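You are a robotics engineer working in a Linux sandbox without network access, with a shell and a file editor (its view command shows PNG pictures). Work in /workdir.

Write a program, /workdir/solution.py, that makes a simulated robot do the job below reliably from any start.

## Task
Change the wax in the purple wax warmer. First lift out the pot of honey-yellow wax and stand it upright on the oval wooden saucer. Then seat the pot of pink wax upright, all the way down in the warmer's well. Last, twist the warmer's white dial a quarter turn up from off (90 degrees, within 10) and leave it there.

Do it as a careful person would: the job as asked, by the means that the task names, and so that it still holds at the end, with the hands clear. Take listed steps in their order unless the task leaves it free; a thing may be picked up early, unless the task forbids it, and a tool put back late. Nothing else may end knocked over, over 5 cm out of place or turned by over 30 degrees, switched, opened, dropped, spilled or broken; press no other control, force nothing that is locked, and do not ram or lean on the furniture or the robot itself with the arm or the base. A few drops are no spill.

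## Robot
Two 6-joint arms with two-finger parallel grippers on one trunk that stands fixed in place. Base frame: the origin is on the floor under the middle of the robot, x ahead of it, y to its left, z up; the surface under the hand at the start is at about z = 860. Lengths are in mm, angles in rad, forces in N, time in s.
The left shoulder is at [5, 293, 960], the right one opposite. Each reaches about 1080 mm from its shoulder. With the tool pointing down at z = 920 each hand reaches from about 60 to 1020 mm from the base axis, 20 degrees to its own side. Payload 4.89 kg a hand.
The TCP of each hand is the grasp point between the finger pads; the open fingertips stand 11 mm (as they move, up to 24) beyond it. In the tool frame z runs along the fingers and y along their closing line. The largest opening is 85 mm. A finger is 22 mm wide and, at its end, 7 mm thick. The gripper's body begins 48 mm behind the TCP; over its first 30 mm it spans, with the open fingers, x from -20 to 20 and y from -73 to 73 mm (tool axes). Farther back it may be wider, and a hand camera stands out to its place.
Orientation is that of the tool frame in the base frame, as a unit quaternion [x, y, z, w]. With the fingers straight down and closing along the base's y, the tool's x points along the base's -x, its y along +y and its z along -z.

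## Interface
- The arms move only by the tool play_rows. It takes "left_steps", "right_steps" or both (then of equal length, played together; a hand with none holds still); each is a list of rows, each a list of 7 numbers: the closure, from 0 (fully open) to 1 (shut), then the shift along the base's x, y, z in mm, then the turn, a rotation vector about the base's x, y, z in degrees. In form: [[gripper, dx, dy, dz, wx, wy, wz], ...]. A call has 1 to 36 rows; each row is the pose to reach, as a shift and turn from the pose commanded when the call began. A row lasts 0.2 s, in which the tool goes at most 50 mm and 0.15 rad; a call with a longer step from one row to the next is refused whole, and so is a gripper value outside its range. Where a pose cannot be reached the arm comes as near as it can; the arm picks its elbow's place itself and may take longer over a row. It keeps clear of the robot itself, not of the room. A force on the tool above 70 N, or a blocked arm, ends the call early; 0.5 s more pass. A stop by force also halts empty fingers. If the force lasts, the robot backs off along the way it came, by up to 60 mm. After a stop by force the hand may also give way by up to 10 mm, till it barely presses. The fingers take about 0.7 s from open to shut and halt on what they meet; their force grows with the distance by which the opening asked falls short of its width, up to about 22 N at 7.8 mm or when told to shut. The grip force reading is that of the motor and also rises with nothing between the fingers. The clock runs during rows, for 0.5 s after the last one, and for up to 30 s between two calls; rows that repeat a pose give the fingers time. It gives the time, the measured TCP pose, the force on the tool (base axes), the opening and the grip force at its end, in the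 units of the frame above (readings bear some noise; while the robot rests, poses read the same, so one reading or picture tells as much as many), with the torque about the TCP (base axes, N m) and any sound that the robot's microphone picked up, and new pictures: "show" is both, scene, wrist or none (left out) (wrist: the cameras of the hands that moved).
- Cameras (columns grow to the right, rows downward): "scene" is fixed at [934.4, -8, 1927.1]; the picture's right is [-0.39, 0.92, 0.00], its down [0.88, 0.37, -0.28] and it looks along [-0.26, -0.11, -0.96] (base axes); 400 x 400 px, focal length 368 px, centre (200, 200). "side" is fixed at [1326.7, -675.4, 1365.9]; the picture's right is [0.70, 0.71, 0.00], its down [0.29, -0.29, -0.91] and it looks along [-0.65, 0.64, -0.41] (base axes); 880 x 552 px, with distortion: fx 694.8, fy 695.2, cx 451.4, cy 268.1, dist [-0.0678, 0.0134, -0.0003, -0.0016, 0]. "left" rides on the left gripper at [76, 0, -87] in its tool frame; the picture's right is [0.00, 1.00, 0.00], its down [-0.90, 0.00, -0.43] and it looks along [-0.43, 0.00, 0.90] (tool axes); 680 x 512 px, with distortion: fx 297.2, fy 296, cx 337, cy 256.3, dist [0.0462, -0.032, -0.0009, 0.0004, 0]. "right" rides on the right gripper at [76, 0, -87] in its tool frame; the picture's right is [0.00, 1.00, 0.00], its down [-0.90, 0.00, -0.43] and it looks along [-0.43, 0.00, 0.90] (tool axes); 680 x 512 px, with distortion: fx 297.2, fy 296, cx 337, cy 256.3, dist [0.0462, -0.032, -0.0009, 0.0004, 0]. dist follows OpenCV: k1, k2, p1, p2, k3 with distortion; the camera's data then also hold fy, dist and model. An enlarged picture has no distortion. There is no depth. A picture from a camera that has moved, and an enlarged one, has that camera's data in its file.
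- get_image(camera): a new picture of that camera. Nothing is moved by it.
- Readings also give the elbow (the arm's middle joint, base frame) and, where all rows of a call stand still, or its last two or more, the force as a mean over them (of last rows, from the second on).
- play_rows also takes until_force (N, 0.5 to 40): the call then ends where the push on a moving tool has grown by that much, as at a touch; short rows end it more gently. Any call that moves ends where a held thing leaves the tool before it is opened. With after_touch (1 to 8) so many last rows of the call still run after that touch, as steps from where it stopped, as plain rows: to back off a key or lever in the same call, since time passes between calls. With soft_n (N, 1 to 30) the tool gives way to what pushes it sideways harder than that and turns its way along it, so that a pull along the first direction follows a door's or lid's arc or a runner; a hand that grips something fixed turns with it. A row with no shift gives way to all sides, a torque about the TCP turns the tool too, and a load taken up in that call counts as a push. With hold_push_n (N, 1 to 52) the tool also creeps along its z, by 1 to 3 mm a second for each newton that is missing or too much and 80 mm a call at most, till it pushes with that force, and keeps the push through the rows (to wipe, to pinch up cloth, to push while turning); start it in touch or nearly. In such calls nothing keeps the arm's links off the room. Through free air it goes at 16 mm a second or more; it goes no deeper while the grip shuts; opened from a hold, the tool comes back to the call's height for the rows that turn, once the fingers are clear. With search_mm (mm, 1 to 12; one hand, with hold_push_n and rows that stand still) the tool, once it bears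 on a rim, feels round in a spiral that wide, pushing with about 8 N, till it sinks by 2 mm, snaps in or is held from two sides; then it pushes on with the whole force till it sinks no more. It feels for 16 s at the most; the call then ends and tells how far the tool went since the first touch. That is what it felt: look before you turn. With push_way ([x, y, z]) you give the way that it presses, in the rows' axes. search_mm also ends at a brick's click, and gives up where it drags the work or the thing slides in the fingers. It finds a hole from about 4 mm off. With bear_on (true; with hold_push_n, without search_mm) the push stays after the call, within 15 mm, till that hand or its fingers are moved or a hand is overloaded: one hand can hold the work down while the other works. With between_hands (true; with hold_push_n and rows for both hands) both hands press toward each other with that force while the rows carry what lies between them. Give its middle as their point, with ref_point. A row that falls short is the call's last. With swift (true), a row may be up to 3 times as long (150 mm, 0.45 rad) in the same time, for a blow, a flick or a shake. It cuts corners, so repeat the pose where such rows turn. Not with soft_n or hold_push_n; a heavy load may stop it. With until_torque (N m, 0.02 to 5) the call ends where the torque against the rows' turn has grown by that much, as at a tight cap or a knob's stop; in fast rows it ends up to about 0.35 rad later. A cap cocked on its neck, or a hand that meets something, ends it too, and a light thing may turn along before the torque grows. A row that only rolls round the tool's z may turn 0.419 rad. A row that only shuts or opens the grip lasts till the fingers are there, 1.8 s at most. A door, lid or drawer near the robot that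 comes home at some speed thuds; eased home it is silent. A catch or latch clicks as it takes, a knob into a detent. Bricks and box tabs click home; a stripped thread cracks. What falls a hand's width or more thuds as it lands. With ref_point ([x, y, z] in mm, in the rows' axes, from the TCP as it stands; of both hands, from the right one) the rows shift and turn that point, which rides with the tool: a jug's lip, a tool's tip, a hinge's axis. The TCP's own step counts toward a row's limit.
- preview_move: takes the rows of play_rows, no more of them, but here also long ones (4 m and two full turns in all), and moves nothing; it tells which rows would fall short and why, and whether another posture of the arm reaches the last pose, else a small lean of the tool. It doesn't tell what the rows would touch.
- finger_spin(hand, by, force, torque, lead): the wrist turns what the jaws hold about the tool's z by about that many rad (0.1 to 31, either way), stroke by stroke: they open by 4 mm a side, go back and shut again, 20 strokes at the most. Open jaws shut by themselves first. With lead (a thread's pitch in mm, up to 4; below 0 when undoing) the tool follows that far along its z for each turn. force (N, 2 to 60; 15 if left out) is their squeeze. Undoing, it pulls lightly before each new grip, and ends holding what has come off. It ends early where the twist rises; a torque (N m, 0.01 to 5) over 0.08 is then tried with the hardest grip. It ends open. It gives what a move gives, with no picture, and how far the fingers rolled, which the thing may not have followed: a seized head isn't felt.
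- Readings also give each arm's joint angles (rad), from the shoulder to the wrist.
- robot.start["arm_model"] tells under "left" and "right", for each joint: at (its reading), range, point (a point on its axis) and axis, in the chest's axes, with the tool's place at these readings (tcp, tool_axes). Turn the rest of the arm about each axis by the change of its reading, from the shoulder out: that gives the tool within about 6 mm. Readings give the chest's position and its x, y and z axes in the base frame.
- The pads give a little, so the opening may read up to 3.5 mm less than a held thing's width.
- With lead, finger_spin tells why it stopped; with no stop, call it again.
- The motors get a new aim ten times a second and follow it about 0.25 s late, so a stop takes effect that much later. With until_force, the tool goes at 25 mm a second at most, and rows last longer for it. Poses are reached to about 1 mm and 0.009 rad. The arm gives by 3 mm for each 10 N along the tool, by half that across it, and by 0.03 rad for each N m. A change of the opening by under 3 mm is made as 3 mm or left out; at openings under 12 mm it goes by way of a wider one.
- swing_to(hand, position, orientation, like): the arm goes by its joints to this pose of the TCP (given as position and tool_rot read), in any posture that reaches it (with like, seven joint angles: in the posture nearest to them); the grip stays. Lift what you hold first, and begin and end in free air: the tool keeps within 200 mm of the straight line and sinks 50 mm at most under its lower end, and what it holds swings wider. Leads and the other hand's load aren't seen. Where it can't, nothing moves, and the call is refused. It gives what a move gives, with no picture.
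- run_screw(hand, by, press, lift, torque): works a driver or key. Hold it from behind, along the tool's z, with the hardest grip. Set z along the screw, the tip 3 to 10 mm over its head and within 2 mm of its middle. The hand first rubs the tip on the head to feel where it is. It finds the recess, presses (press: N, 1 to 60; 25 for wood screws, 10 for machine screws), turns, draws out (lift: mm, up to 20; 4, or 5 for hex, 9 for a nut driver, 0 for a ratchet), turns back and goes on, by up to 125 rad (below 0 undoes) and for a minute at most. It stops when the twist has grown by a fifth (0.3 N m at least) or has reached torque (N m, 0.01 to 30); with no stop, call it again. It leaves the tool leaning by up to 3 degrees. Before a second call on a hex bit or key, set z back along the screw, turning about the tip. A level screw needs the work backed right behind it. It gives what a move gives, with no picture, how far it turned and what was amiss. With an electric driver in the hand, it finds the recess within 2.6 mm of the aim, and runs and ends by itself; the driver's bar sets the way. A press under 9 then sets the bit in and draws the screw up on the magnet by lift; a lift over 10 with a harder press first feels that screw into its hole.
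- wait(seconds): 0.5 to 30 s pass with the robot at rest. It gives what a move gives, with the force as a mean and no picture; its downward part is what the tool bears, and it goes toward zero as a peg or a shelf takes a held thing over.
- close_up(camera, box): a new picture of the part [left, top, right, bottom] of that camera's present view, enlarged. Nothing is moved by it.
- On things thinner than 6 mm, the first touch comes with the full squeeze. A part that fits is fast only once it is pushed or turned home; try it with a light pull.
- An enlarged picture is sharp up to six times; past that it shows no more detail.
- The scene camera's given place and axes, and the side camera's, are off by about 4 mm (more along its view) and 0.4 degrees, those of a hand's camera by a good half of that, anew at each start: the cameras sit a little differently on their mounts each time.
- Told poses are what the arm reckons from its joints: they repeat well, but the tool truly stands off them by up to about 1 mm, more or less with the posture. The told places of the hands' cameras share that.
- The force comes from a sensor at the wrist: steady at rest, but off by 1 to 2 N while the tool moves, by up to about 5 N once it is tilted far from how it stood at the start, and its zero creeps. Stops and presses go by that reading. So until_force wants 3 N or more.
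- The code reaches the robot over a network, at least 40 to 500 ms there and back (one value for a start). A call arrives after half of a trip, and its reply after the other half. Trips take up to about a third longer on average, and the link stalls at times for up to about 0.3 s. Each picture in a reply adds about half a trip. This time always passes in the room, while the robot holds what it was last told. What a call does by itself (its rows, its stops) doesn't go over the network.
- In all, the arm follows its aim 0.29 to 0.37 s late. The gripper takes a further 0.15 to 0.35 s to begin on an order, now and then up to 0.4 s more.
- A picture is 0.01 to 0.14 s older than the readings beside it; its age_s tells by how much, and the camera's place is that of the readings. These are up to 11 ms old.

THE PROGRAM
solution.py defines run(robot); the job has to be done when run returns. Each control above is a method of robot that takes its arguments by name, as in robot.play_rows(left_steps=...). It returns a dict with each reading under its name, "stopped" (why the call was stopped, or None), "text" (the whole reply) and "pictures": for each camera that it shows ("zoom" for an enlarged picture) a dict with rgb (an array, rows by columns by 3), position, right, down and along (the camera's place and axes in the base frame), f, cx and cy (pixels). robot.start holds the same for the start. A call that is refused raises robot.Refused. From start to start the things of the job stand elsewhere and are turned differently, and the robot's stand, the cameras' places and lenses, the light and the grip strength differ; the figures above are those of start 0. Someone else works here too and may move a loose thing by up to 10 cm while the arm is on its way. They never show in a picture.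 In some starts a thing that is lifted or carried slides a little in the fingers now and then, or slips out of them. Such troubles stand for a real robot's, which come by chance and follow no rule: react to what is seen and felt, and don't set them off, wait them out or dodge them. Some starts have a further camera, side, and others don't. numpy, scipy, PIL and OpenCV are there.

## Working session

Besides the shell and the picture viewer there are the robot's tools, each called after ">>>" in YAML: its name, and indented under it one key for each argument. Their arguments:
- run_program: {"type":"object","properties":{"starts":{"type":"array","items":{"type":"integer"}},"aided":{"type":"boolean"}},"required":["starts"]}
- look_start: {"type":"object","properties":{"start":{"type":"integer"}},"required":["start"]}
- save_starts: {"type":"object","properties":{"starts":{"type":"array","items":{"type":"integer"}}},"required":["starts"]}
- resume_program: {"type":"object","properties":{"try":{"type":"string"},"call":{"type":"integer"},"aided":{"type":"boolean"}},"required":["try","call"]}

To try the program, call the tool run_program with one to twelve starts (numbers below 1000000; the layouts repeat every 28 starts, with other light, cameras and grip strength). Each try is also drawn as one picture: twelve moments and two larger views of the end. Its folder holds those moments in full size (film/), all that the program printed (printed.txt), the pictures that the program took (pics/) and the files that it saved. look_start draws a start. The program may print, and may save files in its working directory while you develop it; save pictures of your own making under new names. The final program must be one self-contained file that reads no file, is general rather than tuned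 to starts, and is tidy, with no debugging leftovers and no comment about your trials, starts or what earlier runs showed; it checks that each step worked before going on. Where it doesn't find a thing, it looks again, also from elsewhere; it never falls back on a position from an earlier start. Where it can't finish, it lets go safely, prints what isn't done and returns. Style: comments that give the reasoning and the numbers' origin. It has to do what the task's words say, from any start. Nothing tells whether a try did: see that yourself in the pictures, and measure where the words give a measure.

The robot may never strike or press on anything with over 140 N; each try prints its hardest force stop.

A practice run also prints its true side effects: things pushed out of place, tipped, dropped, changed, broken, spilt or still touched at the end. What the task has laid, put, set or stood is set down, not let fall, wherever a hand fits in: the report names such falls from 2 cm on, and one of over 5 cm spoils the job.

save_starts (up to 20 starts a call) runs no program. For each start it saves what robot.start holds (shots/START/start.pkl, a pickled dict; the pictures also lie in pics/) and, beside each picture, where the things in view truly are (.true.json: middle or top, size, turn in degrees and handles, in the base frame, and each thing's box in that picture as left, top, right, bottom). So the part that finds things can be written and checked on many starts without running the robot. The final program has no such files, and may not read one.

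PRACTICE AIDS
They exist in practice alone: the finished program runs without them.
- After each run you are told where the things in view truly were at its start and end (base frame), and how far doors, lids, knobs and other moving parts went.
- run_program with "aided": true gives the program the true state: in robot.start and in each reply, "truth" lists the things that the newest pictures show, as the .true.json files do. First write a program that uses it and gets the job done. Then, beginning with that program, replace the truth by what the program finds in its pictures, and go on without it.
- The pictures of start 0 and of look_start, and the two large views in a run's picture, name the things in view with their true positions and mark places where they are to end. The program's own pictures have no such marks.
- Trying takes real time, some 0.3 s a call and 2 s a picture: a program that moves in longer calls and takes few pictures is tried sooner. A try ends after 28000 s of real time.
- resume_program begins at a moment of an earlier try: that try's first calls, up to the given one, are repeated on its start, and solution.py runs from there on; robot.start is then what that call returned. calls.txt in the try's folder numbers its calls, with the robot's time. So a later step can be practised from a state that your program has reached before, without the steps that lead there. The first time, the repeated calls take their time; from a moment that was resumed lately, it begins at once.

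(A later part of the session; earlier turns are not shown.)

View /workdir/runs/027_start99/film.png

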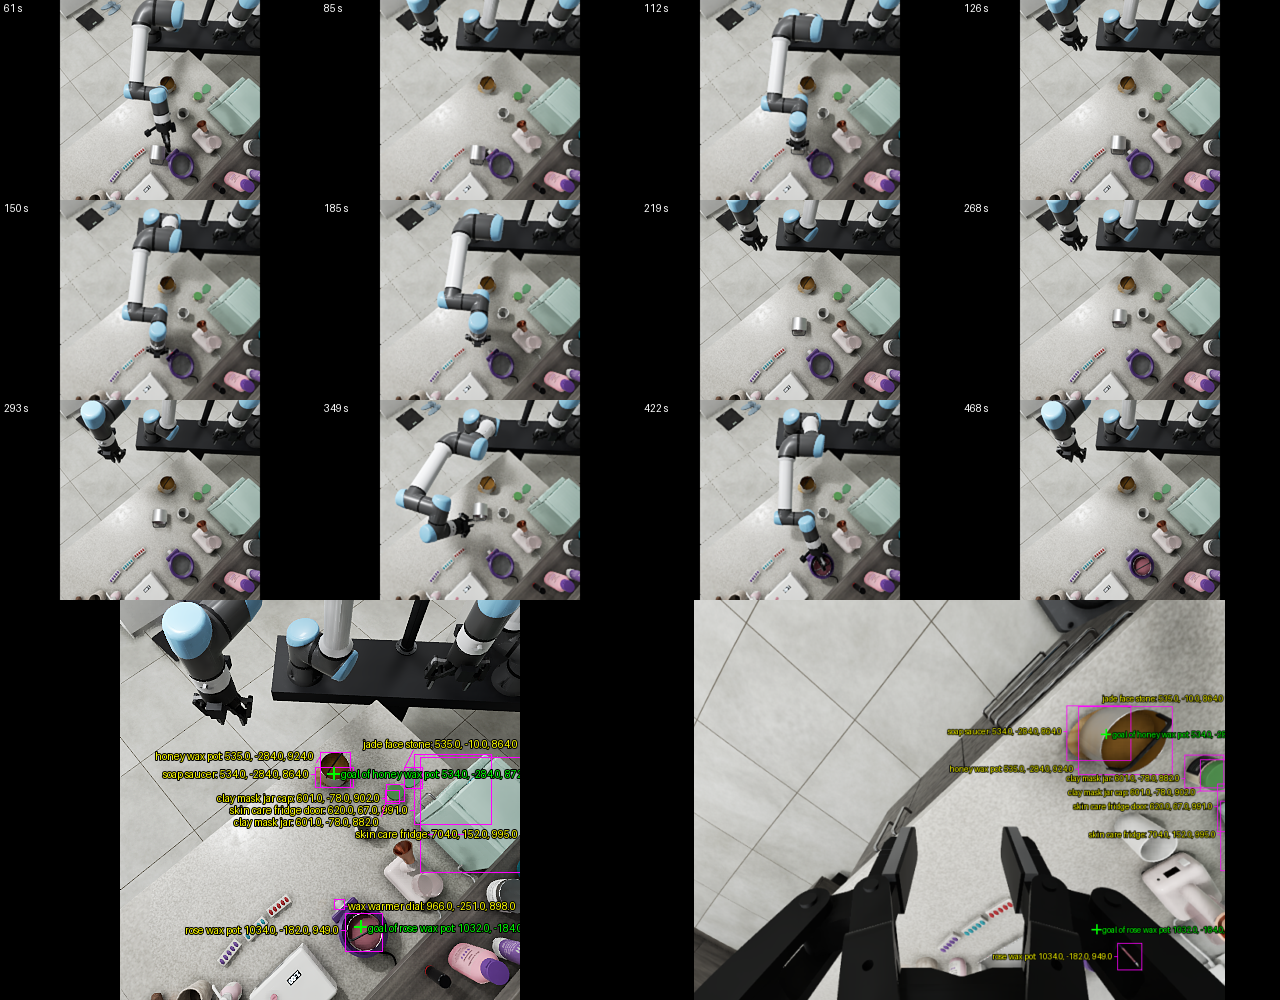

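```bash
cd /workdir && ls && ls src tools dev && wc -l src/* && cat tools/build.sh && diff -r src src_backup4
```

```text
__pycache__
dev
pics
runs
shots
solution.py
src
src_backup1
src_backup2
src_backup3
src_backup4
start0
tools
dev:
a_geometry.py
b_arm.py
c_plan.py
d_vision.py
p1_geometry.py
solution_run022.py
t_kin.py
t_plan.py
t_plan0.py
x_hand.py
x_job1.py
x_job2.py
x_job3.py

src:
1_basics.py
2_vision.py
3_room.py
4_plan.py
5_hand.py
6_watch.py
7_job.py

tools:
build.sh
common.py
data.py
drop.py
dv.py
log.py
m.py
mkresume.py
mont.py
ov.py
pl.py
plan_many.py
plan_one.py
resume.py
sv.py
tab.py
tp.py
  162 src/1_basics.py
  353 src/2_vision.py
  174 src/3_room.py
  217 src/4_plan.py
   66 src/5_hand.py
  135 src/6_watch.py
  356 src/7_job.py
 1463 total
#!/bin/bash
# build.sh [extra files...]  -> solution.py
cd /workdir
python - "$@" <<'P'
import glob,sys
parts=[open(f).read().strip('\n') for f in sorted(glob.glob('src/*.py'))+sys.argv[1:]]
open('solution.py','w').write('\n\n\n'.join(parts)+'\n')
P
python -m py_compile solution.py && wc -l solution.py
diff -r src/1_basics.py src_backup4/1_basics.py
105,113d104
< def fallen(pot):
<     """Whether a pot is on its side or upside down; one that leans on something tilts by less."""
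<     return tilt(pot) > LYING - rad(18)
< 
< 
< def upturned(pot):
<     return tilt(pot) > (LYING + UPTURNED) / 2
< 
< 
diff -r src/4_plan.py src_backup4/4_plan.py
86c86
<     """The style of grasp that leaves the most room from the pick to the release at seat, or None if none has room."""
---
>     """The style of grasp that leaves the most room from the pick to the release at seat."""
104,105c104,105
<     if upturned(pot) or not picks:
<         return None
---
>     if not picks:
>         raise Trouble(f'the bail of the {TITLES[name]} cannot be got at')
118c118,120
<     if best[1] is None and order and fallen(pot):       # it can at least be stood up, and then be taken anew
---
>     if best[1]:
>         return best[1]
>     if order and tilt(pot) > rad(70):       # a lying pot can at least be stood up, and then be taken anew
120c122
<     return best[1]
---
>     raise Trouble(f'there is no room to move the {TITLES[name]}')
124c126
<     """Two tool poses between which the shut fingers tip a fallen pot over, rising as the side that they touch does.
---
>     """Two tool poses between which the shut fingers tip an upturned pot on to its side.
126,127c128,129
<     An upturned pot is pushed 25 mm under its highest point, and 45 mm take its weight over the rim and on to its side.
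<     A lying one is hooked 14 mm deep at its rim, and 65 mm either stand it up or, if it slides, bring it nearer.
---
>     Its weight is less than 20 degrees from going over the rim. The fingertips meet its side 25 mm under its highest
>     point, and push on for 45 mm, rising as that side does when it turns about the rim.
130,139c132,133
<     axis = unit(pot[:3, 2] * (1, 1, 0))
<     forward = unit(0.35 * UP - axis)
<     if upturned(pot):
<         run_up, push, taking = 25, 45, None
<         tip = place(pot, 30 * UP) + POT_RADIUS * unit(UP - pot[2, 2] * pot[:3, 2]) - run_up * forward
<     else:
<         run_up, push, taking = 36, 65, name
<         tip = np.array([*place(pot, POT_RIM * UP)[:2], COUNTER + 2 * POT_RADIUS - 14]) - run_up * forward
<         if abs(pot[2, 1]) < 0.7:    # the bail stands up, so the hook goes in beside it
<             tip += 22 * np.sign(pot[2, 1]) * unit(pot[:3, 1] * (1, 1, 0))
---
>     forward = unit(0.35 * UP - unit(pot[:3, 2] * (1, 1, 0)))
>     tip = place(pot, 30 * UP) + POT_RADIUS * unit(UP - pot[2, 2] * pot[:3, 2]) - 25 * forward
141c135
<     for pitch, azimuth, roll in rad(list(itertools.product((45, 57, 68, 78), range(0, 360, 15), range(0, 360, 90)))):
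---
>     for pitch, azimuth, roll in itertools.product(rad([45, 60, 75]), rad(range(0, 360, 15)), rad(range(0, 360, 90))):
144,145c138,139
<         end = shifted(start, (run_up + push) * forward)
<         margin = min(room.margin([backed(start, 80), start], 0, taking).min(),
---
>         end = shifted(start, (25 + 45) * forward)
>         margin = min(room.margin([backed(start, 80), start], 0).min(),
147,149c141
<         # Fingers push best along their length, and if they slant sideways they slew the pot.
<         merit = min(margin, ENOUGH) + 5 * fingers @ forward - 10 * abs(fingers @ np.cross(axis, UP))
<         options.append((merit, margin, start, end))
---
>         options.append((min(margin, ENOUGH) + 5 * fingers @ forward, margin, start, end))
diff -r src/7_job.py src_backup4/7_job.py
138a139,140
>             if self.upturned(name):
>                 self.tip_over(name)
141,143d142
<             if style is None:
<                 self.tip_over(name)
<                 continue
156a156,158
>     def upturned(self, name):
>         return tilt(self.things[name]) > (LYING + UPTURNED) / 2
> 
158,163c160
<         """Tips a fallen pot whose bail can't be got at into another pose, and looks how it has come to rest."""
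<         if not fallen(self.things[name]):
<             raise Trouble(f'there is no room to move the {TITLES[name]}')
<         self.travel(backed(plan_nudge(self.room, name)[0], 80), BAIL_OPENING)
<         if self.watch.see(self.hand.view(), name) and not fallen(self.things[name]):
<             return
---
>         """Lays a pot that has landed upside down on its side, where its bail can be got at."""
171a169,170
>         if self.upturned(name):
>             raise Setback(f'the {TITLES[name]} is still upside down')
```

```bash
cd /workdir && cat src/1_basics.py src/3_room.py src/4_plan.py
```

```text
"""Change the wax: honey pot out of the warmer and on to the saucer, pink pot into the well, dial a quarter turn up.

The things are found by their colour, and placed by fitting their known outlines to the edges in a picture: first
from the scene camera, then from the hand's camera just before each grasp and each set-down. One arm does all the
work. It takes the pots by their bails with slanting fingers, as the warmer stands under a shelf and near the end
of its reach, and it carries them low, so that a pot that slips has not far to fall.

Lengths are in mm and angles in rad. Poses are 4 x 4 matrices in the base frame. A thing's frame has its origin
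under the thing's middle and z up; a pot's x runs along its bail, the warmer's y from its dial to the wall.
"""
import copy
import itertools
from collections import namedtuple

import cv2
import numpy as np
from scipy.spatial.transform import Rotation

rad = np.radians
UP = np.array([0.0, 0.0, 1.0])

# From the description of the robot.
COUNTER = 860.0
WIDE_OPEN = 85.0
FINGERTIP, FINGER_WIDTH, FINGER_THICKNESS = 24.0, 22.0, 7.0

# Sizes of the things, measured in the hand camera's pictures.
POT_RADIUS, POT_RIM, POT_HEIGHT = 49.0, 76.0, 109.0
BAR = np.array([0.0, 0.0, 106.0])               # the middle of the bail's straight top
WARMER_RADIUS, WARMER_RIM, WARMER_TOP = 73.5, 99.5, 105.0      # a pot that misses the well rests at the rim's height
PANEL_FACE, DIAL_FACE, DIAL_HEIGHT = -84.0, -103.5, 38.0
SEATS = {'warmer': 34.0, 'saucer': 9.0}         # how high above the counter a pot stands in or on them
LEANING = rad(4)                                # a smaller tilt can't be told from upright in a picture
LYING, UPTURNED = rad(88), rad(146)             # a pot's tilt on its side, and upside down on its rim and bar
POTS = ('honey', 'pink')
TITLES = {'honey': 'pot of honey wax', 'pink': 'pot of pink wax', 'warmer': 'warmer', 'saucer': 'saucer'}


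class Setback(Exception):
    """A step went wrong in a way that a new attempt may mend."""


class Trouble(Exception):
    """The job can't be taken further."""


# ---------------------------------------------------------------------------------------------------- geometry

def unit(v):
    return v / (np.linalg.norm(v, axis=-1, keepdims=True) + 1e-12)


def heading(angle):
    return np.array([np.cos(angle), np.sin(angle), 0.0])


def bearing(v):
    return np.arctan2(v[1], v[0])


def pose(position, y, z):
    """A pose from its place and its y and z axes."""
    T = np.eye(4)
    T[:3] = np.column_stack([np.cross(y, z), y, z, position])
    return T


def standing(x, y, z, yaw):
    """The pose of an upright thing."""
    return pose([x, y, z], heading(yaw + np.pi / 2), UP)


def place(T, points):
    """Points of the frame T, in the base frame."""
    return np.asarray(points, float) @ T[:3, :3].T + T[:3, 3]


def shifted(T, shift):
    T = T.copy()
    T[:3, 3] += shift
    return T


def backed(T, distance):
    """A tool pose drawn back along its fingers."""
    return shifted(T, -distance * T[:3, 2])


def raised_to(T, height):
    return shifted(T, (height - T[2, 3]) * UP)


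def turned(T, rotation_vector, point):
    """The pose T turned about a line through point."""
    M = np.eye(4)
    M[:3, :3] = Rotation.from_rotvec(rotation_vector).as_matrix()
    M[:3, 3] = point - M[:3, :3] @ point
    return M @ T


def tilt(T):
    return np.arccos(np.clip(T[2, 2], -1, 1))


def fallen(pot):
    """Whether a pot is on its side or upside down; one that leans on something tilts by less."""
    return tilt(pot) > LYING - rad(18)


def upturned(pot):
    return tilt(pot) > (LYING + UPTURNED) / 2


def righted(T, point):
    """The pose T set upright by the shortest turn about a point of its own."""
    return turned(T, tilt(T) * unit(np.cross(T[:3, 2], UP)), place(T, point))


def gap(A, B):
    """Distance and angle between two poses."""
    cosine = (np.trace(B[:3, :3] @ A[:3, :3].T) - 1) / 2
    return np.linalg.norm(B[:3, 3] - A[:3, 3]), np.arccos(np.clip(cosine, -1, 1))


def apart(A, B):
    """The level distance between two poses."""
    return np.linalg.norm(B[:2, 3] - A[:2, 3])


def between(A, B, shares):
    """Poses at the given shares of the straight way from A to B."""
    turn = Rotation.from_matrix(B[:3, :3] @ A[:3, :3].T).as_rotvec()
    T = np.tile(np.eye(4), (len(shares), 1, 1))
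    T[:, :3, :3] = Rotation.from_rotvec(np.outer(shares, turn)).as_matrix() @ A[:3, :3]
    T[:, :3, 3] = A[:3, 3] + np.outer(shares, B[:3, 3] - A[:3, 3])
    return T


def along(*poses):
    """Poses on the way through the given ones, close enough together to check the way for room."""
    way = [poses[0][None]]
    for A, B in zip(poses, poses[1:]):
        distance, angle = gap(A, B)
        count = int(np.ceil(max(distance / 30, angle / 0.15, 1)))
        way.append(between(A, B, np.arange(1, count + 1) / count))
    return np.concatenate(way)


def stretches(way):
    """The lengths of a way's legs. A turn counts as the way of a point 300 mm out, about where the wrist is."""
    return np.max(np.array([gap(A, B) for A, B in zip(way, way[1:])]) * (1, 300), axis=1)


def ring(radius, z, count=32):
    angles = np.arange(count) * 2 * np.pi / count
    return np.column_stack([radius * np.cos(angles), radius * np.sin(angles), np.full(count, float(z))])


def block(x0, x1, y0, y1, z0, z1):
    return np.array(list(itertools.product((x0, x1), (y0, y1), (z0, z1))), float)


# ------------------------------------------------------------------------------------------------ arm and room

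def hand_balls(opening):
    """The gripper as balls (x, y, z, radius) in the tool frame: its body, the camera, and the two fingers."""
    balls = [(0, 0, z, 42) for z in (-222, -190, -160, -130, -100)]
    balls += [(82, 0, -98, 30), (55, 0, -115, 15), (-48, 0, -115, 22)]
    half = opening / 2
    for s, x in itertools.product((-1, 1), (-7, 7)):
        balls += [(x, s * (half + 4), z, 5) for z in (-8, 6, 19)]
        balls += [(x, s * y, z, radius) for y, z, radius in (
            (half + 11, -20, 10), (half + 23, -29, 10), (half / 2 + 42, -48, 10), (58, -70, 12), (25, -60, 20))]
    return np.array(balls, float)


class Arm:
    """Where an arm's links are for a tool pose, with elbow and wrist folded the way they are at the start."""

    WRIST_LINK, TOOL_LENGTH = 100.0, 242.0      # between the arm model's last joints, and from there to the TCP

    def __init__(self, start, side):
        model = start['arm_model'][side]
        point = np.array(model['point']) + start['chest position']
        normal = np.array(model['axis'][1])
        self.shoulder = point[0]
        self.offset = (point[5] - point[0]) @ normal
        self.upper, self.fore = (np.linalg.norm(np.cross(link, normal))
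                                 for link in (point[3] - point[1], point[4] - point[3]))
        self.roll_limit = model['range'][6][1]

    def plane(self, T):
        """For tool poses T: the wrist's centre, the normal of the arm's upright plane, and the last joint's angle."""
        centre = T[:, :3, 3] - self.TOOL_LENGTH * T[:, :3, 2]
        flat = centre[:, :2] - self.shoulder[:2]
        pan = bearing(flat.T) - np.arcsin(np.clip(self.offset / np.linalg.norm(flat, axis=1), -1, 1))
        normal = np.column_stack([-np.sin(pan), np.cos(pan), np.zeros(len(T))])
        roll = np.arctan2(np.sum(normal * T[:, :3, 0], 1), np.sum(normal * T[:, :3, 1], 1))
        return centre, normal, roll

    def posture(self, T, opening):
        """For tool poses T: the centres of balls that enclose arm and hand, their radii, and the spare reach."""
        centre, normal, roll = self.plane(T)
        out, inward, fingers = np.cross(normal, UP), np.sign(self.offset) * normal, T[:, :3, 2]
        link = unit(np.cross(fingers, normal))
        wrist = centre - self.WRIST_LINK * link - self.offset * normal
        ahead, above = np.sum((wrist - self.shoulder) * out, 1), wrist[:, 2] - self.shoulder[2]
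        span = np.hypot(ahead, above)
        lean = np.arctan2(ahead, above) - np.arccos(np.clip(
            (self.upper ** 2 + span ** 2 - self.fore ** 2) / (2 * self.upper * span), -1, 1))
        elbow = self.shoulder + self.upper * (np.sin(lean)[:, None] * out + np.cos(lean)[:, None] * UP)
        # Besides the stretched arm, the folded arm, the last joint's stop and the wrist's singular pose set
        # limits; the factors turn each into something like mm.
        spare = np.min([self.upper + self.fore - span, (ahead - 170) / 2,
                        (self.roll_limit - 0.1 - np.abs(roll)) * 100,
                        (0.9 - np.abs(np.sum(fingers * normal, 1))) * 300], axis=0)
        links = [(self.shoulder + 138 * inward, elbow + 138 * inward, 8, 60),     # ends, number of balls, radius
                 (elbow + 138 * inward, elbow + 20 * inward, 3, 60),
                 (elbow + 7 * inward, wrist + 7 * inward, 11, 43),
                 (wrist - 13 * inward, wrist + 134 * inward, 5, 44),
                 (wrist + 134 * inward - 12 * link, centre + 12 * link, 4, 44),
                 (centre - 15 * fingers, centre, 2, 44)]
        hand = hand_balls(opening)
        balls = [np.linspace(a, b, count, axis=1) for a, b, count, _ in links]
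        balls.append(np.einsum('nij,kj->nki', T[:, :3, :3], hand[:, :3]) + T[:, None, :3, 3])
        radii = [np.full(count, float(radius)) for _, _, count, radius in links] + [hand[:, 3]]
        return np.concatenate(balls, axis=1), np.concatenate(radii), spare

    def sweep(self, A, B):
        """A straight way from A to B on which the last joint turns evenly, so that it stays in its range."""
        roll_a, roll_b = self.plane(np.array([A, B]))[2]
        count = int(np.ceil(max(gap(A, B)[0] / 30, gap(A, B)[1] / 0.12, abs(roll_b - roll_a) / 0.12, 1)))
        shares = np.linspace(0, 1, count + 1)
        T = between(A, B, shares)
        T[:, :3, 2] = fingers = unit(A[:3, 2] + np.outer(shares, B[:3, 2] - A[:3, 2]))
        x = unit(np.cross(self.plane(T)[1], fingers))
        roll = (roll_a + shares * (roll_b - roll_a))[:, None]
        T[:, :3, 1] = np.cos(roll) * np.cross(fingers, x) - np.sin(roll) * x
        T[:, :3, 0] = np.cross(T[:, :3, 1], fingers)
        return T


# The rest of the workplace as boxes (x0, x1, y0, y1, z0, z1) about the warmer, measured in the scene and side
# cameras' pictures. They only tell where the arm must not go; the things of the job are always looked for.
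FITTINGS = {
    'fridge': (-575, -365, -165, 115, 0, 275),
    'steamer': (-280, -160, -115, 90, 0, 225),
    'nail lamp': (125, 335, -85, 85, 0, 105),
    'mirror and bottles': (380, 900, -230, 180, 0, 340),
    'shelf': (-590, 140, 20, 180, 380, 640),
    'wall': (-2000, 2000, 130, 900, -860, 2000),
    'cup': (-256, -184, -246, -174, 0, 87),
    'jar': (-410, -350, -260, -200, 0, 50),
    'nail strips': (75, 410, -245, -185, 0, 18),
}
COUNTER_BOX = (-610, 900, -550, 180, -860, 0)

# A plan needs the least margin, and more than enough counts for nothing. The hand has to work close to the counter,
# the warmer and the pot that it takes; those are known to a millimetre or two, so room from them counts threefold.
LEAST, ENOUGH, WELL_KNOWN = 3.0, 24.0, 3.0
TRAVEL_ROOM = 40.0      # on its longer ways the hand is brisk, and cuts corners

# A carried pot's foot stays this far above and beside things: a slide in the fingers can let it down by 15 mm.
CARRY_GAP = 23.0
CARRY_LOW = SEATS['saucer'] + CARRY_GAP


class Solid(namedtuple('Solid', 'frame box radius bore weight', defaults=(0.0, -np.inf, 1.0))):
    """A box in a frame, widened sideways by radius (which makes a can of a line), with a round hole of radius bore."""

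    def distance(self, P):
        Q = (P - self.frame[:3, 3]) @ self.frame[:3, :3]
        outside = np.maximum(np.maximum(self.box[0::2] - Q, Q - self.box[1::2]), 0)
        flat = np.hypot(outside[..., 0], outside[..., 1])
        return np.hypot(np.maximum(np.maximum(flat - self.radius, self.bore - flat), 0), outside[..., 2])


class Room:
    """What stands around the working arm, and how much room a pose of it leaves."""

    def __init__(self, things, arm, idle_arm, idle_pose):
        self.things, self.arm = things, arm
        self.frame = things['warmer']
        balls, radii, _ = idle_arm.posture(idle_pose[None], WIDE_OPEN)
        self.idle_balls, self.idle_radii = balls[0, radii >= 10], radii[radii >= 10]

    def without(self, *names):
        """The room with these pots left out, as is right for one that is in the hand."""
        room = copy.copy(self)
        room.things = {name: T for name, T in self.things.items() if name not in names}
        return room

    def solids(self, taking=None):
        """Everything that stands on the counter; taking names the pot or dial that the fingers may reach into."""
        warmer = self.things['warmer']
        solids = [Solid(self.frame, box) for box in FITTINGS.values()]
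        solids.append(Solid(warmer, (0, 0, 0, 0, 0, WARMER_TOP), WARMER_RADIUS, POT_RADIUS, WELL_KNOWN))
        if taking != 'dial':
            solids.append(Solid(warmer, (-42, 42, PANEL_FACE, -60, 0, 89), weight=WELL_KNOWN))
            solids.append(Solid(warmer, (-14, 14, DIAL_FACE, -60, 0, DIAL_HEIGHT + 14), weight=WELL_KNOWN))
        for name, T in self.things.items():
            if name == taking:
                solids.append(Solid(T, (0, 0, 0, 0, 0, POT_RIM), POT_RADIUS, POT_RADIUS - 2, WELL_KNOWN))
                solids += [Solid(T, (x, x, 0, 0, POT_RIM, BAR[2] - 5), 5, weight=WELL_KNOWN) for x in (-44, 44)]
            elif name in POTS:
                solids.append(Solid(T, (0, 0, 0, 0, 0, POT_HEIGHT), POT_RADIUS + 3))
        return solids

    def margins(self, poses, opening, taking=None):
        """The arm's clearance from each solid and from the other arm, and its spare reach: a column for each pose."""
        balls, radii, spare = self.arm.posture(np.asarray(poses), opening)
        solids = self.solids(taking) + [Solid(self.frame, COUNTER_BOX, weight=WELL_KNOWN)]
        margins = [solid.weight * (solid.distance(balls) - radii).min(1) for solid in solids]
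        large = radii >= 30
        between_arms = (np.linalg.norm(balls[:, large, None] - self.idle_balls, axis=-1)
                        - radii[large, None] - self.idle_radii)
        # The robot keeps its arms some way apart by itself, and would fall short of a pose for that.
        return np.array(margins + [between_arms.min((1, 2)) - 15, spare + 5])

    def margin(self, poses, opening, taking=None):
        return self.margins(poses, opening, taking).min(0)

    def carry_height(self, P):
        """How high above the counter a pot's foot has to be over the points P of the counter."""
        height = np.full(P.shape[:-1], CARRY_LOW)
        for solid in self.solids():
            near = solid.distance(P) < POT_RADIUS + CARRY_GAP
            height[near] = np.maximum(height[near], solid.box[5] + CARRY_GAP)
        return np.where(Solid(self.things['warmer'], (0,) * 6).distance(P) < POT_RADIUS, WARMER_TOP + CARRY_GAP, height)

    def near_edge(self, P):
        """Whether a pot that fell at the points P could go over the counter's edge."""
        x0, x1, y0, y1 = COUNTER_BOX[:4]
        return Solid(self.frame, (x0, x1, y0 + POT_RADIUS, y1, -1, 1)).distance(P) > 0


# ---------------------------------------------------------------------------------------------------- planning

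# The bar is 6 mm thick and the dial 27. The fingers open no wider than the aim needs, because the lower finger
# has only the 30 mm between bar and rim to work in.
BAIL_OPENING, DIAL_OPENING = 17.0, 46.0

# How the bail is taken: the fingers' slope and compass direction, the side of the camera (1 or -1), and how far at
# most the fingertips reach past the bar.
Style = namedtuple('Style', 'pitch azimuth flip bite')


def bail_grasp(pot, style):
    """The tool pose that has the bar as deep between the pads as it goes with the fingertips above the rim."""
    fingers = np.cos(style.pitch) * heading(style.azimuth) - np.sin(style.pitch) * UP
    T = pose(place(pot, BAR), style.flip * unit(np.cross(pot[:3, 0], fingers)), fingers)
    x, y, z = np.abs(pot[:3, 2] @ T[:3, :3])
    headroom = BAR[2] - POT_RIM - 1.5 - x * FINGER_WIDTH / 2 - y * (BAIL_OPENING / 2 + FINGER_THICKNESS)
    return backed(T, FINGERTIP - min(style.bite, headroom / max(z, 0.01)))


def grip_depth(tool, pot):
    """How far the fingertips reach past the middle of the bar."""
    return FINGERTIP + (tool[:3, 3] - place(pot, BAR)) @ tool[:3, 2]


def viewpoint(grasp):
    """From where the hand's camera sees a whole pot past the fingers."""
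    return shifted(backed(grasp, 115), 25 * UP - 25 * grasp[:3, 0])


def approach(grasp):
    """The poses that the open hand passes on its way to a bail and away from it."""
    return [viewpoint(grasp), backed(grasp, 60), backed(grasp, 30), grasp]


class Carry:
    """The way of a pot from where it is to above the point seat, in a room that no longer counts the pot."""

    def __init__(self, room, pot, seat):
        self.room, self.seat = room, seat
        # A pot that leans is lifted until its bar is over its middle, and comes upright about the bar.
        self.path = self.low_path(place(pot, BAR / 2))
        self.lift = self.path[0] + BAR - place(pot, BAR)
        self.upright = righted(shifted(pot, self.lift), BAR)

    def low_path(self, start):
        """Places of the pot's foot, on the curve that best keeps it low and away from the counter's edge."""
        start, end = (np.array([*point[:2], COUNTER]) for point in (start, self.seat))
        span = np.linalg.norm(end - start)
        bends = (start + end) / 2 + span * np.array(list(itertools.product(*[np.linspace(-1, 1, 17)] * 2, [0])))
        s = np.linspace(0, 1, 3 + int(span / 18))[:, None]
        curves = (1 - s) ** 2 * start + 2 * s * (1 - s) * bends[:, None] + s ** 2 * end
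        needed = self.room.carry_height(curves)
        # A stretch over something tall, or along the edge, counts as about seven times as long.
        toll = 1 + (needed - CARRY_LOW) / 15 + 6 * self.room.near_edge(curves)
        lengths = np.linalg.norm(np.diff(curves, axis=1), axis=-1)
        best = np.argmin(np.sum(lengths * (toll[:, 1:] + toll[:, :-1]), axis=1))
        # The pot rises one place ahead of an obstacle and sinks one place after it. At the end it hovers high
        # enough for the camera to see the saucer under it.
        padded = np.pad(needed[best], 1, mode='edge')
        height = np.max([padded[:-2], padded[1:-1], padded[2:]], axis=0)
        height[-1] = max(height[-1], self.seat[2] - COUNTER + 45)
        return curves[best] + np.outer(height, UP)

    def plan(self, load, to_beat=0.0):
        """The merit and the pot's poses of the best carry for a pot that has the pose load in the tool frame.

        What is free is how far the pot is turned on the way. The merit is the margin, less a little for the turn.
        """
        best, grip = (to_beat, None), np.linalg.inv(load)
        for spin in rad(sorted(range(-135, 136, 15), key=abs)):
            cost = 1.5 * abs(spin)
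            if ENOUGH - cost <= best[0]:
                break
            yaws = bearing(self.upright[:3, 0]) + np.linspace(0, spin, len(self.path))
            margin = min(self.room.margin(approach(standing(*self.seat, yaws[-1]) @ grip), BAIL_OPENING).min(), ENOUGH)
            if margin - cost > best[0]:
                way = np.array([standing(*point, yaw) for point, yaw in zip(self.path, yaws)])
                margin = min(margin, self.room.margin(way @ grip, 0).min())
                if margin - cost > best[0]:
                    best = (margin - cost, way)
        return best


def plan_grasp(room, name, seat):
    """The style of grasp that leaves the most room from the pick to the release at seat, or None if none has room."""
    pot = room.things[name]
    carry = Carry(room.without(name), pot, seat)
    outward = bearing(pot[:3, 3] - room.arm.shoulder)
    # A leaning pot calls for a wider choice. Otherwise the fingers slope by about 40 degrees: flatter, the lower
    # finger's linkage meets the near rim; steeper, the rim's height keeps the bar from getting deep between the pads.
    if tilt(pot) > LEANING:
        pitches, swings, bites = range(20, 86, 8), range(-180, 180, 10), (27, 14)
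    else:
        pitches, swings, bites = (35, 38, 42, 48, 56), np.arange(-90, 91, 7.5), (27,)
    picks = []
    for pitch, swing, flip, bite in itertools.product(rad(pitches), rad(swings), (1, -1), bites):
        style = Style(pitch, outward + swing, flip, bite)
        grasp = bail_grasp(pot, style)
        across = np.linalg.norm(np.cross(grasp[:3, 2], pot[:3, 0]))
        if across > 0.65 and grasp[:3, 2] @ pot[:3, 2] < 0:
            # Best is a deep grip square to the bar, pointing away from the shoulder.
            picks.append((style, grasp, 10 * across + 0.8 * grip_depth(grasp, pot) - abs(swing)))
    if upturned(pot) or not picks:
        return None
    styles, grasps, likings = zip(*picks)
    lifted = np.array([shifted(grasp, carry.lift) for grasp in grasps])
    approaches = room.margin([T for grasp in grasps for T in approach(grasp)], BAIL_OPENING, name)
    margins = np.minimum(approaches.reshape(len(picks), -1).min(1), np.minimum(carry.room.margin(lifted, 0), ENOUGH))
    order = [k for k in np.argsort(-margins - likings) if margins[k] > LEAST]
    best = (-np.inf, None)
    for k in order:
        if margins[k] + likings[k] > best[0]:
            # The pads let a lifted pot swing nearly upright under its own weight, however it was taken.
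            merit, way = carry.plan(np.linalg.inv(lifted[k]) @ carry.upright, max(best[0] - likings[k], LEAST))
            if way is not None:
                best = (min(merit, margins[k]) + likings[k], styles[k])
    if best[1] is None and order and fallen(pot):       # it can at least be stood up, and then be taken anew
        return styles[order[0]]
    return best[1]


def plan_nudge(room, name):
    """Two tool poses between which the shut fingers tip a fallen pot over, rising as the side that they touch does.

    An upturned pot is pushed 25 mm under its highest point, and 45 mm take its weight over the rim and on to its side.
    A lying one is hooked 14 mm deep at its rim, and 65 mm either stand it up or, if it slides, bring it nearer.
    """
    pot = room.things[name]
    axis = unit(pot[:3, 2] * (1, 1, 0))
    forward = unit(0.35 * UP - axis)
    if upturned(pot):
        run_up, push, taking = 25, 45, None
        tip = place(pot, 30 * UP) + POT_RADIUS * unit(UP - pot[2, 2] * pot[:3, 2]) - run_up * forward
    else:
        run_up, push, taking = 36, 65, name
        tip = np.array([*place(pot, POT_RIM * UP)[:2], COUNTER + 2 * POT_RADIUS - 14]) - run_up * forward
        if abs(pot[2, 1]) < 0.7:    # the bail stands up, so the hook goes in beside it
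            tip += 22 * np.sign(pot[2, 1]) * unit(pot[:3, 1] * (1, 1, 0))
    options = []
    for pitch, azimuth, roll in rad(list(itertools.product((45, 57, 68, 78), range(0, 360, 15), range(0, 360, 90)))):
        fingers = np.cos(pitch) * heading(azimuth) - np.sin(pitch) * UP
        start = turned(pose(tip - FINGERTIP * fingers, heading(azimuth + np.pi / 2), fingers), roll * fingers, tip)
        end = shifted(start, (run_up + push) * forward)
        margin = min(room.margin([backed(start, 80), start], 0, taking).min(),
                     room.without(name).margin([end, shifted(end, 50 * UP)], 0).min())
        # Fingers push best along their length, and if they slant sideways they slew the pot.
        merit = min(margin, ENOUGH) + 5 * fingers @ forward - 10 * abs(fingers @ np.cross(axis, UP))
        options.append((merit, margin, start, end))
    _, margin, start, end = max(options, key=lambda option: option[0])
    if margin < LEAST:
        raise Trouble(f'there is no room to tip the {TITLES[name]} over')
    return start, end


def dial_grasp(warmer, lean, roll):
    """The tool pose that holds the dial from the front and above.

    lean is the fingers' angle to the dial's axis and roll the hand's angle about it. The fingertips' near corner
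    stays 4 mm off the panel and 5 mm past the axis, so that the pads close on the dial's full width.
    """
    right, axis = warmer[:3, 0], warmer[:3, 1]
    fingers = np.cos(lean) * axis - np.sin(lean) * UP
    toward_panel = np.cos(lean) * UP + np.sin(lean) * axis
    corner = place(warmer, [0, PANEL_FACE - 4, DIAL_HEIGHT - 5])
    T = pose(corner - (FINGERTIP - 1) * fingers - FINGER_WIDTH / 2 * toward_panel, -right, fingers)
    return turned(T, roll * axis, place(warmer, DIAL_HEIGHT * UP))


def plan_stroke(room, wanted):
    """Lean, first roll and angle of the next of the equal strokes that turn the dial by wanted."""
    warmer, options = room.things['warmer'], []
    fewest = int(np.ceil(abs(wanted) / rad(52)))        # the slanting hand swings too wide in a longer stroke
    for strokes, lean, middle in itertools.product((fewest, fewest + 1), rad(range(40, 66, 5)), rad(range(-40, 41, 5))):
        angle = wanted / strokes
        poses = [dial_grasp(warmer, lean, middle + share * angle) for share in (-0.5, 0, 0.5)]
        margin = room.margin(poses + [backed(T, 60) for T in poses], DIAL_OPENING, 'dial').min()
        merit = min(margin, ENOUGH) - 6 * abs(lean - rad(55)) - 3 * abs(middle) - 6 * strokes
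        options.append((merit, margin, lean, middle - angle / 2, angle))
    _, margin, *stroke = max(options)
    if margin < LEAST:
        raise Trouble('there is no room to turn the dial')
    return stroke


def plan_travel(room, start, end, opening):
    """The best way for the empty hand: straight, or higher up, or nearer to or farther from the wall."""
    ends = np.array([start, end])
    at_ends, best = room.margins(ends, opening), (np.inf, None)
    for rise, retreat in itertools.product((0, 60, 130, 220, 320), (0, -70, 80, 170)):
        level = ends[:, 2, 3].min() + rise
        first, last = (shifted(raised_to(T, max(T[2, 3], level)), -retreat * room.frame[:3, 1]) for T in ends)
        way = np.concatenate([along(start, first), room.arm.sweep(first, last), along(last, end)])
        margins = room.margins(way, opening)
        # What is near at an end is to be left behind by 1 mm in 5. A stretch that has 4 mm less room than it
        # should counts double, and one that has 40 mm less counts a hundredfold.
        away = np.linalg.norm(way[:, None, :3, 3] - ends[:, :3, 3], axis=-1)
        wanted = np.minimum((at_ends[:, None] + away / 5).min(-1), TRAVEL_ROOM)
        toll = 1 + np.sum((np.maximum(wanted - margins, 0) / 4) ** 2, axis=0)
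        cost = stretches(way) @ (toll[1:] + toll[:-1])
        if cost < best[0] and np.all(margins >= np.minimum(wanted - 5, LEAST)):
            best = (cost, way)
    if best[1] is None:
        raise Trouble('there is no free way for the hand')
    return best[1]


def lookouts(home):
    """Poses near home from which a hand, and the fixed cameras past it, get to see other parts of the counter."""
    return [turned(shifted(home, (-70, 0, 0)), swing * UP, home[:3, 3]) for swing in rad([0, -35, 35])]


def plan_home(room, start):
    """Where the hand waits out of the way: as near to its start as it has room to spare, also to look around."""
    homes = [shifted(start, shift) for shift in itertools.product(range(0, 301, 50), range(-200, 201, 50), (0, 50))]
    return max(homes, key=lambda T: min(room.margin([T, *lookouts(T)], WIDE_OPEN).min(), TRAVEL_ROOM)
               - gap(start, T)[0] / 100)
```

```bash
cd /workdir && cat src/5_hand.py src/6_watch.py
```

```text
# ------------------------------------------------------------------------------------------------------ moving

# Steps in mm a row, of the 50 allowed: for the empty hand, with a pot, near things, and up to a touch.
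BRISK, STEADY, SLOW, CREEP = 36.0, 28.0, 14.0, 4.0
TOUCH = 4.5             # N; the force reading wanders by 2 N while the hand moves
NUDGE = 12.0            # N; about three times a pot's weight


class Hand:
    """One arm with its gripper and camera, moved by poses."""

    def __init__(self, robot, side):
        self.robot, self.side, self.opening = robot, side, WIDE_OPEN
        self.arm = Arm(robot.start, side)
        self.note(robot.start)
        self.home = self.T
        self.mount = mount_error(View(robot.start['pictures'][side]), self.T)

    def note(self, reply):
        self.T = np.eye(4)
        self.T[:3, :3] = Rotation.from_quat(reply[self.side + '_tool_rot']).as_matrix()
        self.T[:3, 3] = reply[self.side + '_position']
        self.width = reply[self.side + '_width']

    def view(self):
        picture = self.robot.get_image(camera=self.side)['pictures'][self.side]
        return View(picture, self.T[:3, :3] @ self.mount, hand_parts(self.T, self.width))

    def play(self, poses, **options):
        """Plays one row for each pose. Returns why the robot stopped, or None."""
        rows = [[1 - self.opening / WIDE_OPEN, *(T[:3, 3] - self.T[:3, 3]),
                 *Rotation.from_matrix(T[:3, :3] @ self.T[:3, :3].T).as_rotvec(degrees=True)] for T in poses]
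        reply = self.robot.play_rows(**{self.side + '_steps': np.round(rows, 3).tolist()}, **options)
        self.note(reply)
        return reply['stopped']

    def follow(self, way, step, **options):
        """Goes through the poses, easing in and out, by at most step mm a row. Returns why it stopped, or None."""
        way = [self.T, *way]
        clock = np.r_[0, np.cumsum(stretches(way) / step + 1e-6)]
        count = int(np.ceil(clock[-1])) + 2
        pace = np.minimum(np.minimum(np.arange(1, count + 1), np.arange(count, 0, -1)), 3)
        ticks = np.interp(np.cumsum(pace) / pace.sum() * clock[-1], clock, np.arange(len(way)))
        legs = np.minimum(ticks.astype(int), len(way) - 2)
        poses = np.array([between(way[k], way[k + 1], [tick - k])[0] for tick, k in zip(ticks, legs)])
        for part in np.array_split(poses, np.ceil(count / 36)):
            stopped = self.play(part, **options)
            if stopped:
                return stopped
        return None

    def move(self, way, step=BRISK):
        """Goes through the poses in free air, and checks that it got there."""
        stopped = self.follow(way, step)
        distance, angle = gap(self.T, way[-1])
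        if stopped or distance > 6 or angle > 0.04:
            raise Setback(f'the hand did not get where it should ({stopped or "it fell short"})')

    def feel(self, target, force=TOUCH):
        """Creeps toward target until something resists with force. Returns by how much it fell short."""
        self.follow([target], CREEP, until_force=force)
        return gap(self.T, target)[0]

    def grip(self, opening):
        self.opening = opening
        self.play([self.T] * 2)
# ----------------------------------------------------------------------------------------------- keeping track

class Watch:
    """Keeps track of where the things are."""

    def __init__(self, robot):
        self.robot, self.things = robot, {}
        self.cameras = [camera for camera in ('scene', 'side') if camera in robot.start['pictures']]
        self.first_views = {camera: View(robot.start['pictures'][camera]) for camera in self.cameras}
        self.shifts = {camera: np.zeros(3) for camera in self.cameras}
        self.dropped = set()    # pots that left the hand unplanned, and so may lean or lie

    def floor(self, T):
        """The height at which a pot stands at the place of T: in the well, on the warmer's rim, saucer or counter."""
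        for base, reach, height in (('warmer', 35, SEATS['warmer']), ('warmer', 100, WARMER_RIM),
                                    ('saucer', 35, SEATS['saucer'])):
            if base in self.things and apart(T, self.things[base]) < reach:
                return COUNTER + height
        return COUNTER

    def askew(self, T):
        """Whether a pot at the pose T leans, lies or is caught above its floor."""
        return tilt(T) > LEANING or abs(T[2, 3] - self.floor(T)) > 6

    def unmoved(self, name, T):
        """Whether a sighting from afar, which may be off by 10 mm, agrees with what is known of a thing."""
        known = self.things.get(name)
        return known is not None and apart(T, known) < 15 and abs(tilt(T) - tilt(known)) < rad(15)

    def convincing(self, name, T, score):
        """Whether a sighting can be acted on.

        A weak one is enough to bear out what is known, and for the warmer, much of whose outline is in shadow.
        """
        if name in self.dropped:
            return score >= SURE and (score >= SURE_ASKEW or not self.askew(T))
        return score >= SURE or score >= FOUND and (name == 'warmer' or self.unmoved(name, T))

    def note(self, name, T):
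        """Notes a thing's pose. What stands upright is put exactly upright on its floor."""
        if name != 'warmer' and name in self.things and T[:3, 0] @ self.things[name][:3, 0] < 0:
            T = T @ np.diag([-1, -1, 1, 1])     # it looks the same turned half round
        if name not in self.dropped or not self.askew(T):
            T = standing(*T[:2, 3], self.floor(T) if name in POTS else COUNTER, bearing(T[:3, 0]))
        self.things[name] = T

    def covers(self, view, name):
        """The outlines of what may hide a thing: the fingers, and pots that are on it or nearer to the camera."""
        parts = []
        for other in POTS:
            if other != name and other in self.things and name in self.things:
                pot = self.things[other]
                mine, theirs = (np.linalg.norm(T[:2, 3] - view.eye[:2]) for T in (self.things[name], pot))
                if theirs < mine + POT_RADIUS or name in self.dropped:
                    sunk = 'warmer' in self.things and apart(pot, self.things['warmer']) < 35
                    parts += pot_parts(pot, COUNTER + WARMER_TOP * sunk)
        return silhouettes(view, parts)

    def spot(self, view, name, earlier=None):
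        """The best sighting of a thing: where it was, or else wherever its colour shows.

        A dropped pot may hide its colour; a fixed camera then goes by what has changed since its earlier view.
        """
        covers, sighting = self.covers(view, name), best_of([])
        if name in self.things:
            sighting = track(view, shape_of(name, view, self.things[name]), self.things[name], covers)
        if sighting.score < CLEAR:
            levels, marked = (0, SEATS['warmer'], WARMER_RIM) if name in POTS else (0,), coloured(view, name)
            guesses = [T for level in levels for T in spots(view, marked, COUNTER + level, *PATCHES[name])]
            if name in POTS:
                guesses = [raised_to(T, self.floor(T)) for T in guesses if abs(self.floor(T) - T[2, 3]) < 15]
            sighting = best_of([sighting, search(view, name, guesses, covers)])
        if sighting.score < CLEAR and name in self.dropped:
            likely = changed(view, earlier) if earlier else coloured(view, name)
            sighting = best_of([sighting, fallen_pot(view, name, likely, self.things['warmer'], covers)])
        return sighting

    def see(self, view, name):
        """Places a thing by a picture from the hand. Returns whether it was seen.

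        From more than 400 mm a pixel is over a millimetre wide, so such a picture doesn't better a known place.
        """
        T, score = self.spot(view, name)
        if name in self.dropped:    # it may stand a little askew, which an upright fit would hide
            loose = search(view, name, [T, self.things[name]], self.covers(view, name), FREE)
            if loose.score > score - 0.03 and (self.askew(loose.pose) or score < SURE):
                T, score = loose
        if not self.convincing(name, T, score):
            return False
        if name == 'warmer' and name in self.things:    # its front, which alone tells its heading, may be hidden
            T = shifted(self.things[name], (T - self.things[name])[:3, 3])
        if np.linalg.norm(T[:3, 3] - view.eye) < 400 or not self.unmoved(name, T):
            self.note(name, T)
        return True

    def glance(self, camera, names):
        """Looks for things with a fixed camera, and returns those that were seen.

        Such a camera is too coarse to better a known place, so it only tells of things that are new or have been moved.
        """
        view, seen = View(self.robot.get_image(camera=camera)['pictures'][camera], self.shifts[camera]), []
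        for name in names:
            T, score = self.spot(view, name, self.first_views[camera])
            if score >= FOUND and self.unmoved(name, T) or score >= 0.8 * FOUND and self.zoom_in(camera, view, name, T):
                seen.append(name)
        return seen

    def zoom_in(self, camera, view, name, guess):
        """Places a thing by an enlarged picture of the 260 mm around guess. Returns whether it was seen there."""
        middle = place(guess, 50 * UP)
        half = int(130 * view.focal[0] / view.depth(middle))
        u, v = np.clip(view.pixels(middle), half, view.size - half).astype(int).tolist()
        reply = self.robot.close_up(camera=camera, box=[u - half, v - half, u + half, v + half])
        zoom = View(reply['pictures']['zoom'], self.shifts[camera])
        T, score = search(zoom, name, [guess], self.covers(zoom, name), FREE if tilt(guess) > LEANING else FROM_AFAR)
        if not self.convincing(name, T, score):
            return False
        self.note(name, raised_to(T, guess[2, 3]))
        return True

    def see_held(self, view, name, tool):
        """Places a pot that hangs in the hand. Returns whether it was seen.

        It may have slid toward the fingertips, and if it leaned it may have swung about its bar and about the pads.
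        """
        pot, bar = self.things[name], place(self.things[name], BAR)
        guesses = [shifted(pot, slide * tool[:3, 2]) for slide in (0, 6, 12, 18)]
        if tilt(pot) > LEANING:
            swings = (turned(turned(pot, a * pot[:3, 0], bar), b * tool[:3, 1], bar)
                      for a, b in itertools.product(rad(range(-90, 91, 12)), repeat=2))
            guesses += [T for T in swings if tilt(T) < tilt(pot)]
        T, score = best_of(fit(view, WHOLE_POT, guess, silhouettes(view), 6, FREE) for guess in guesses)
        if score >= FOUND:
            self.things[name] = T if tilt(T) > LEANING else righted(T, POT_RIM * UP)
        return score >= FOUND
```

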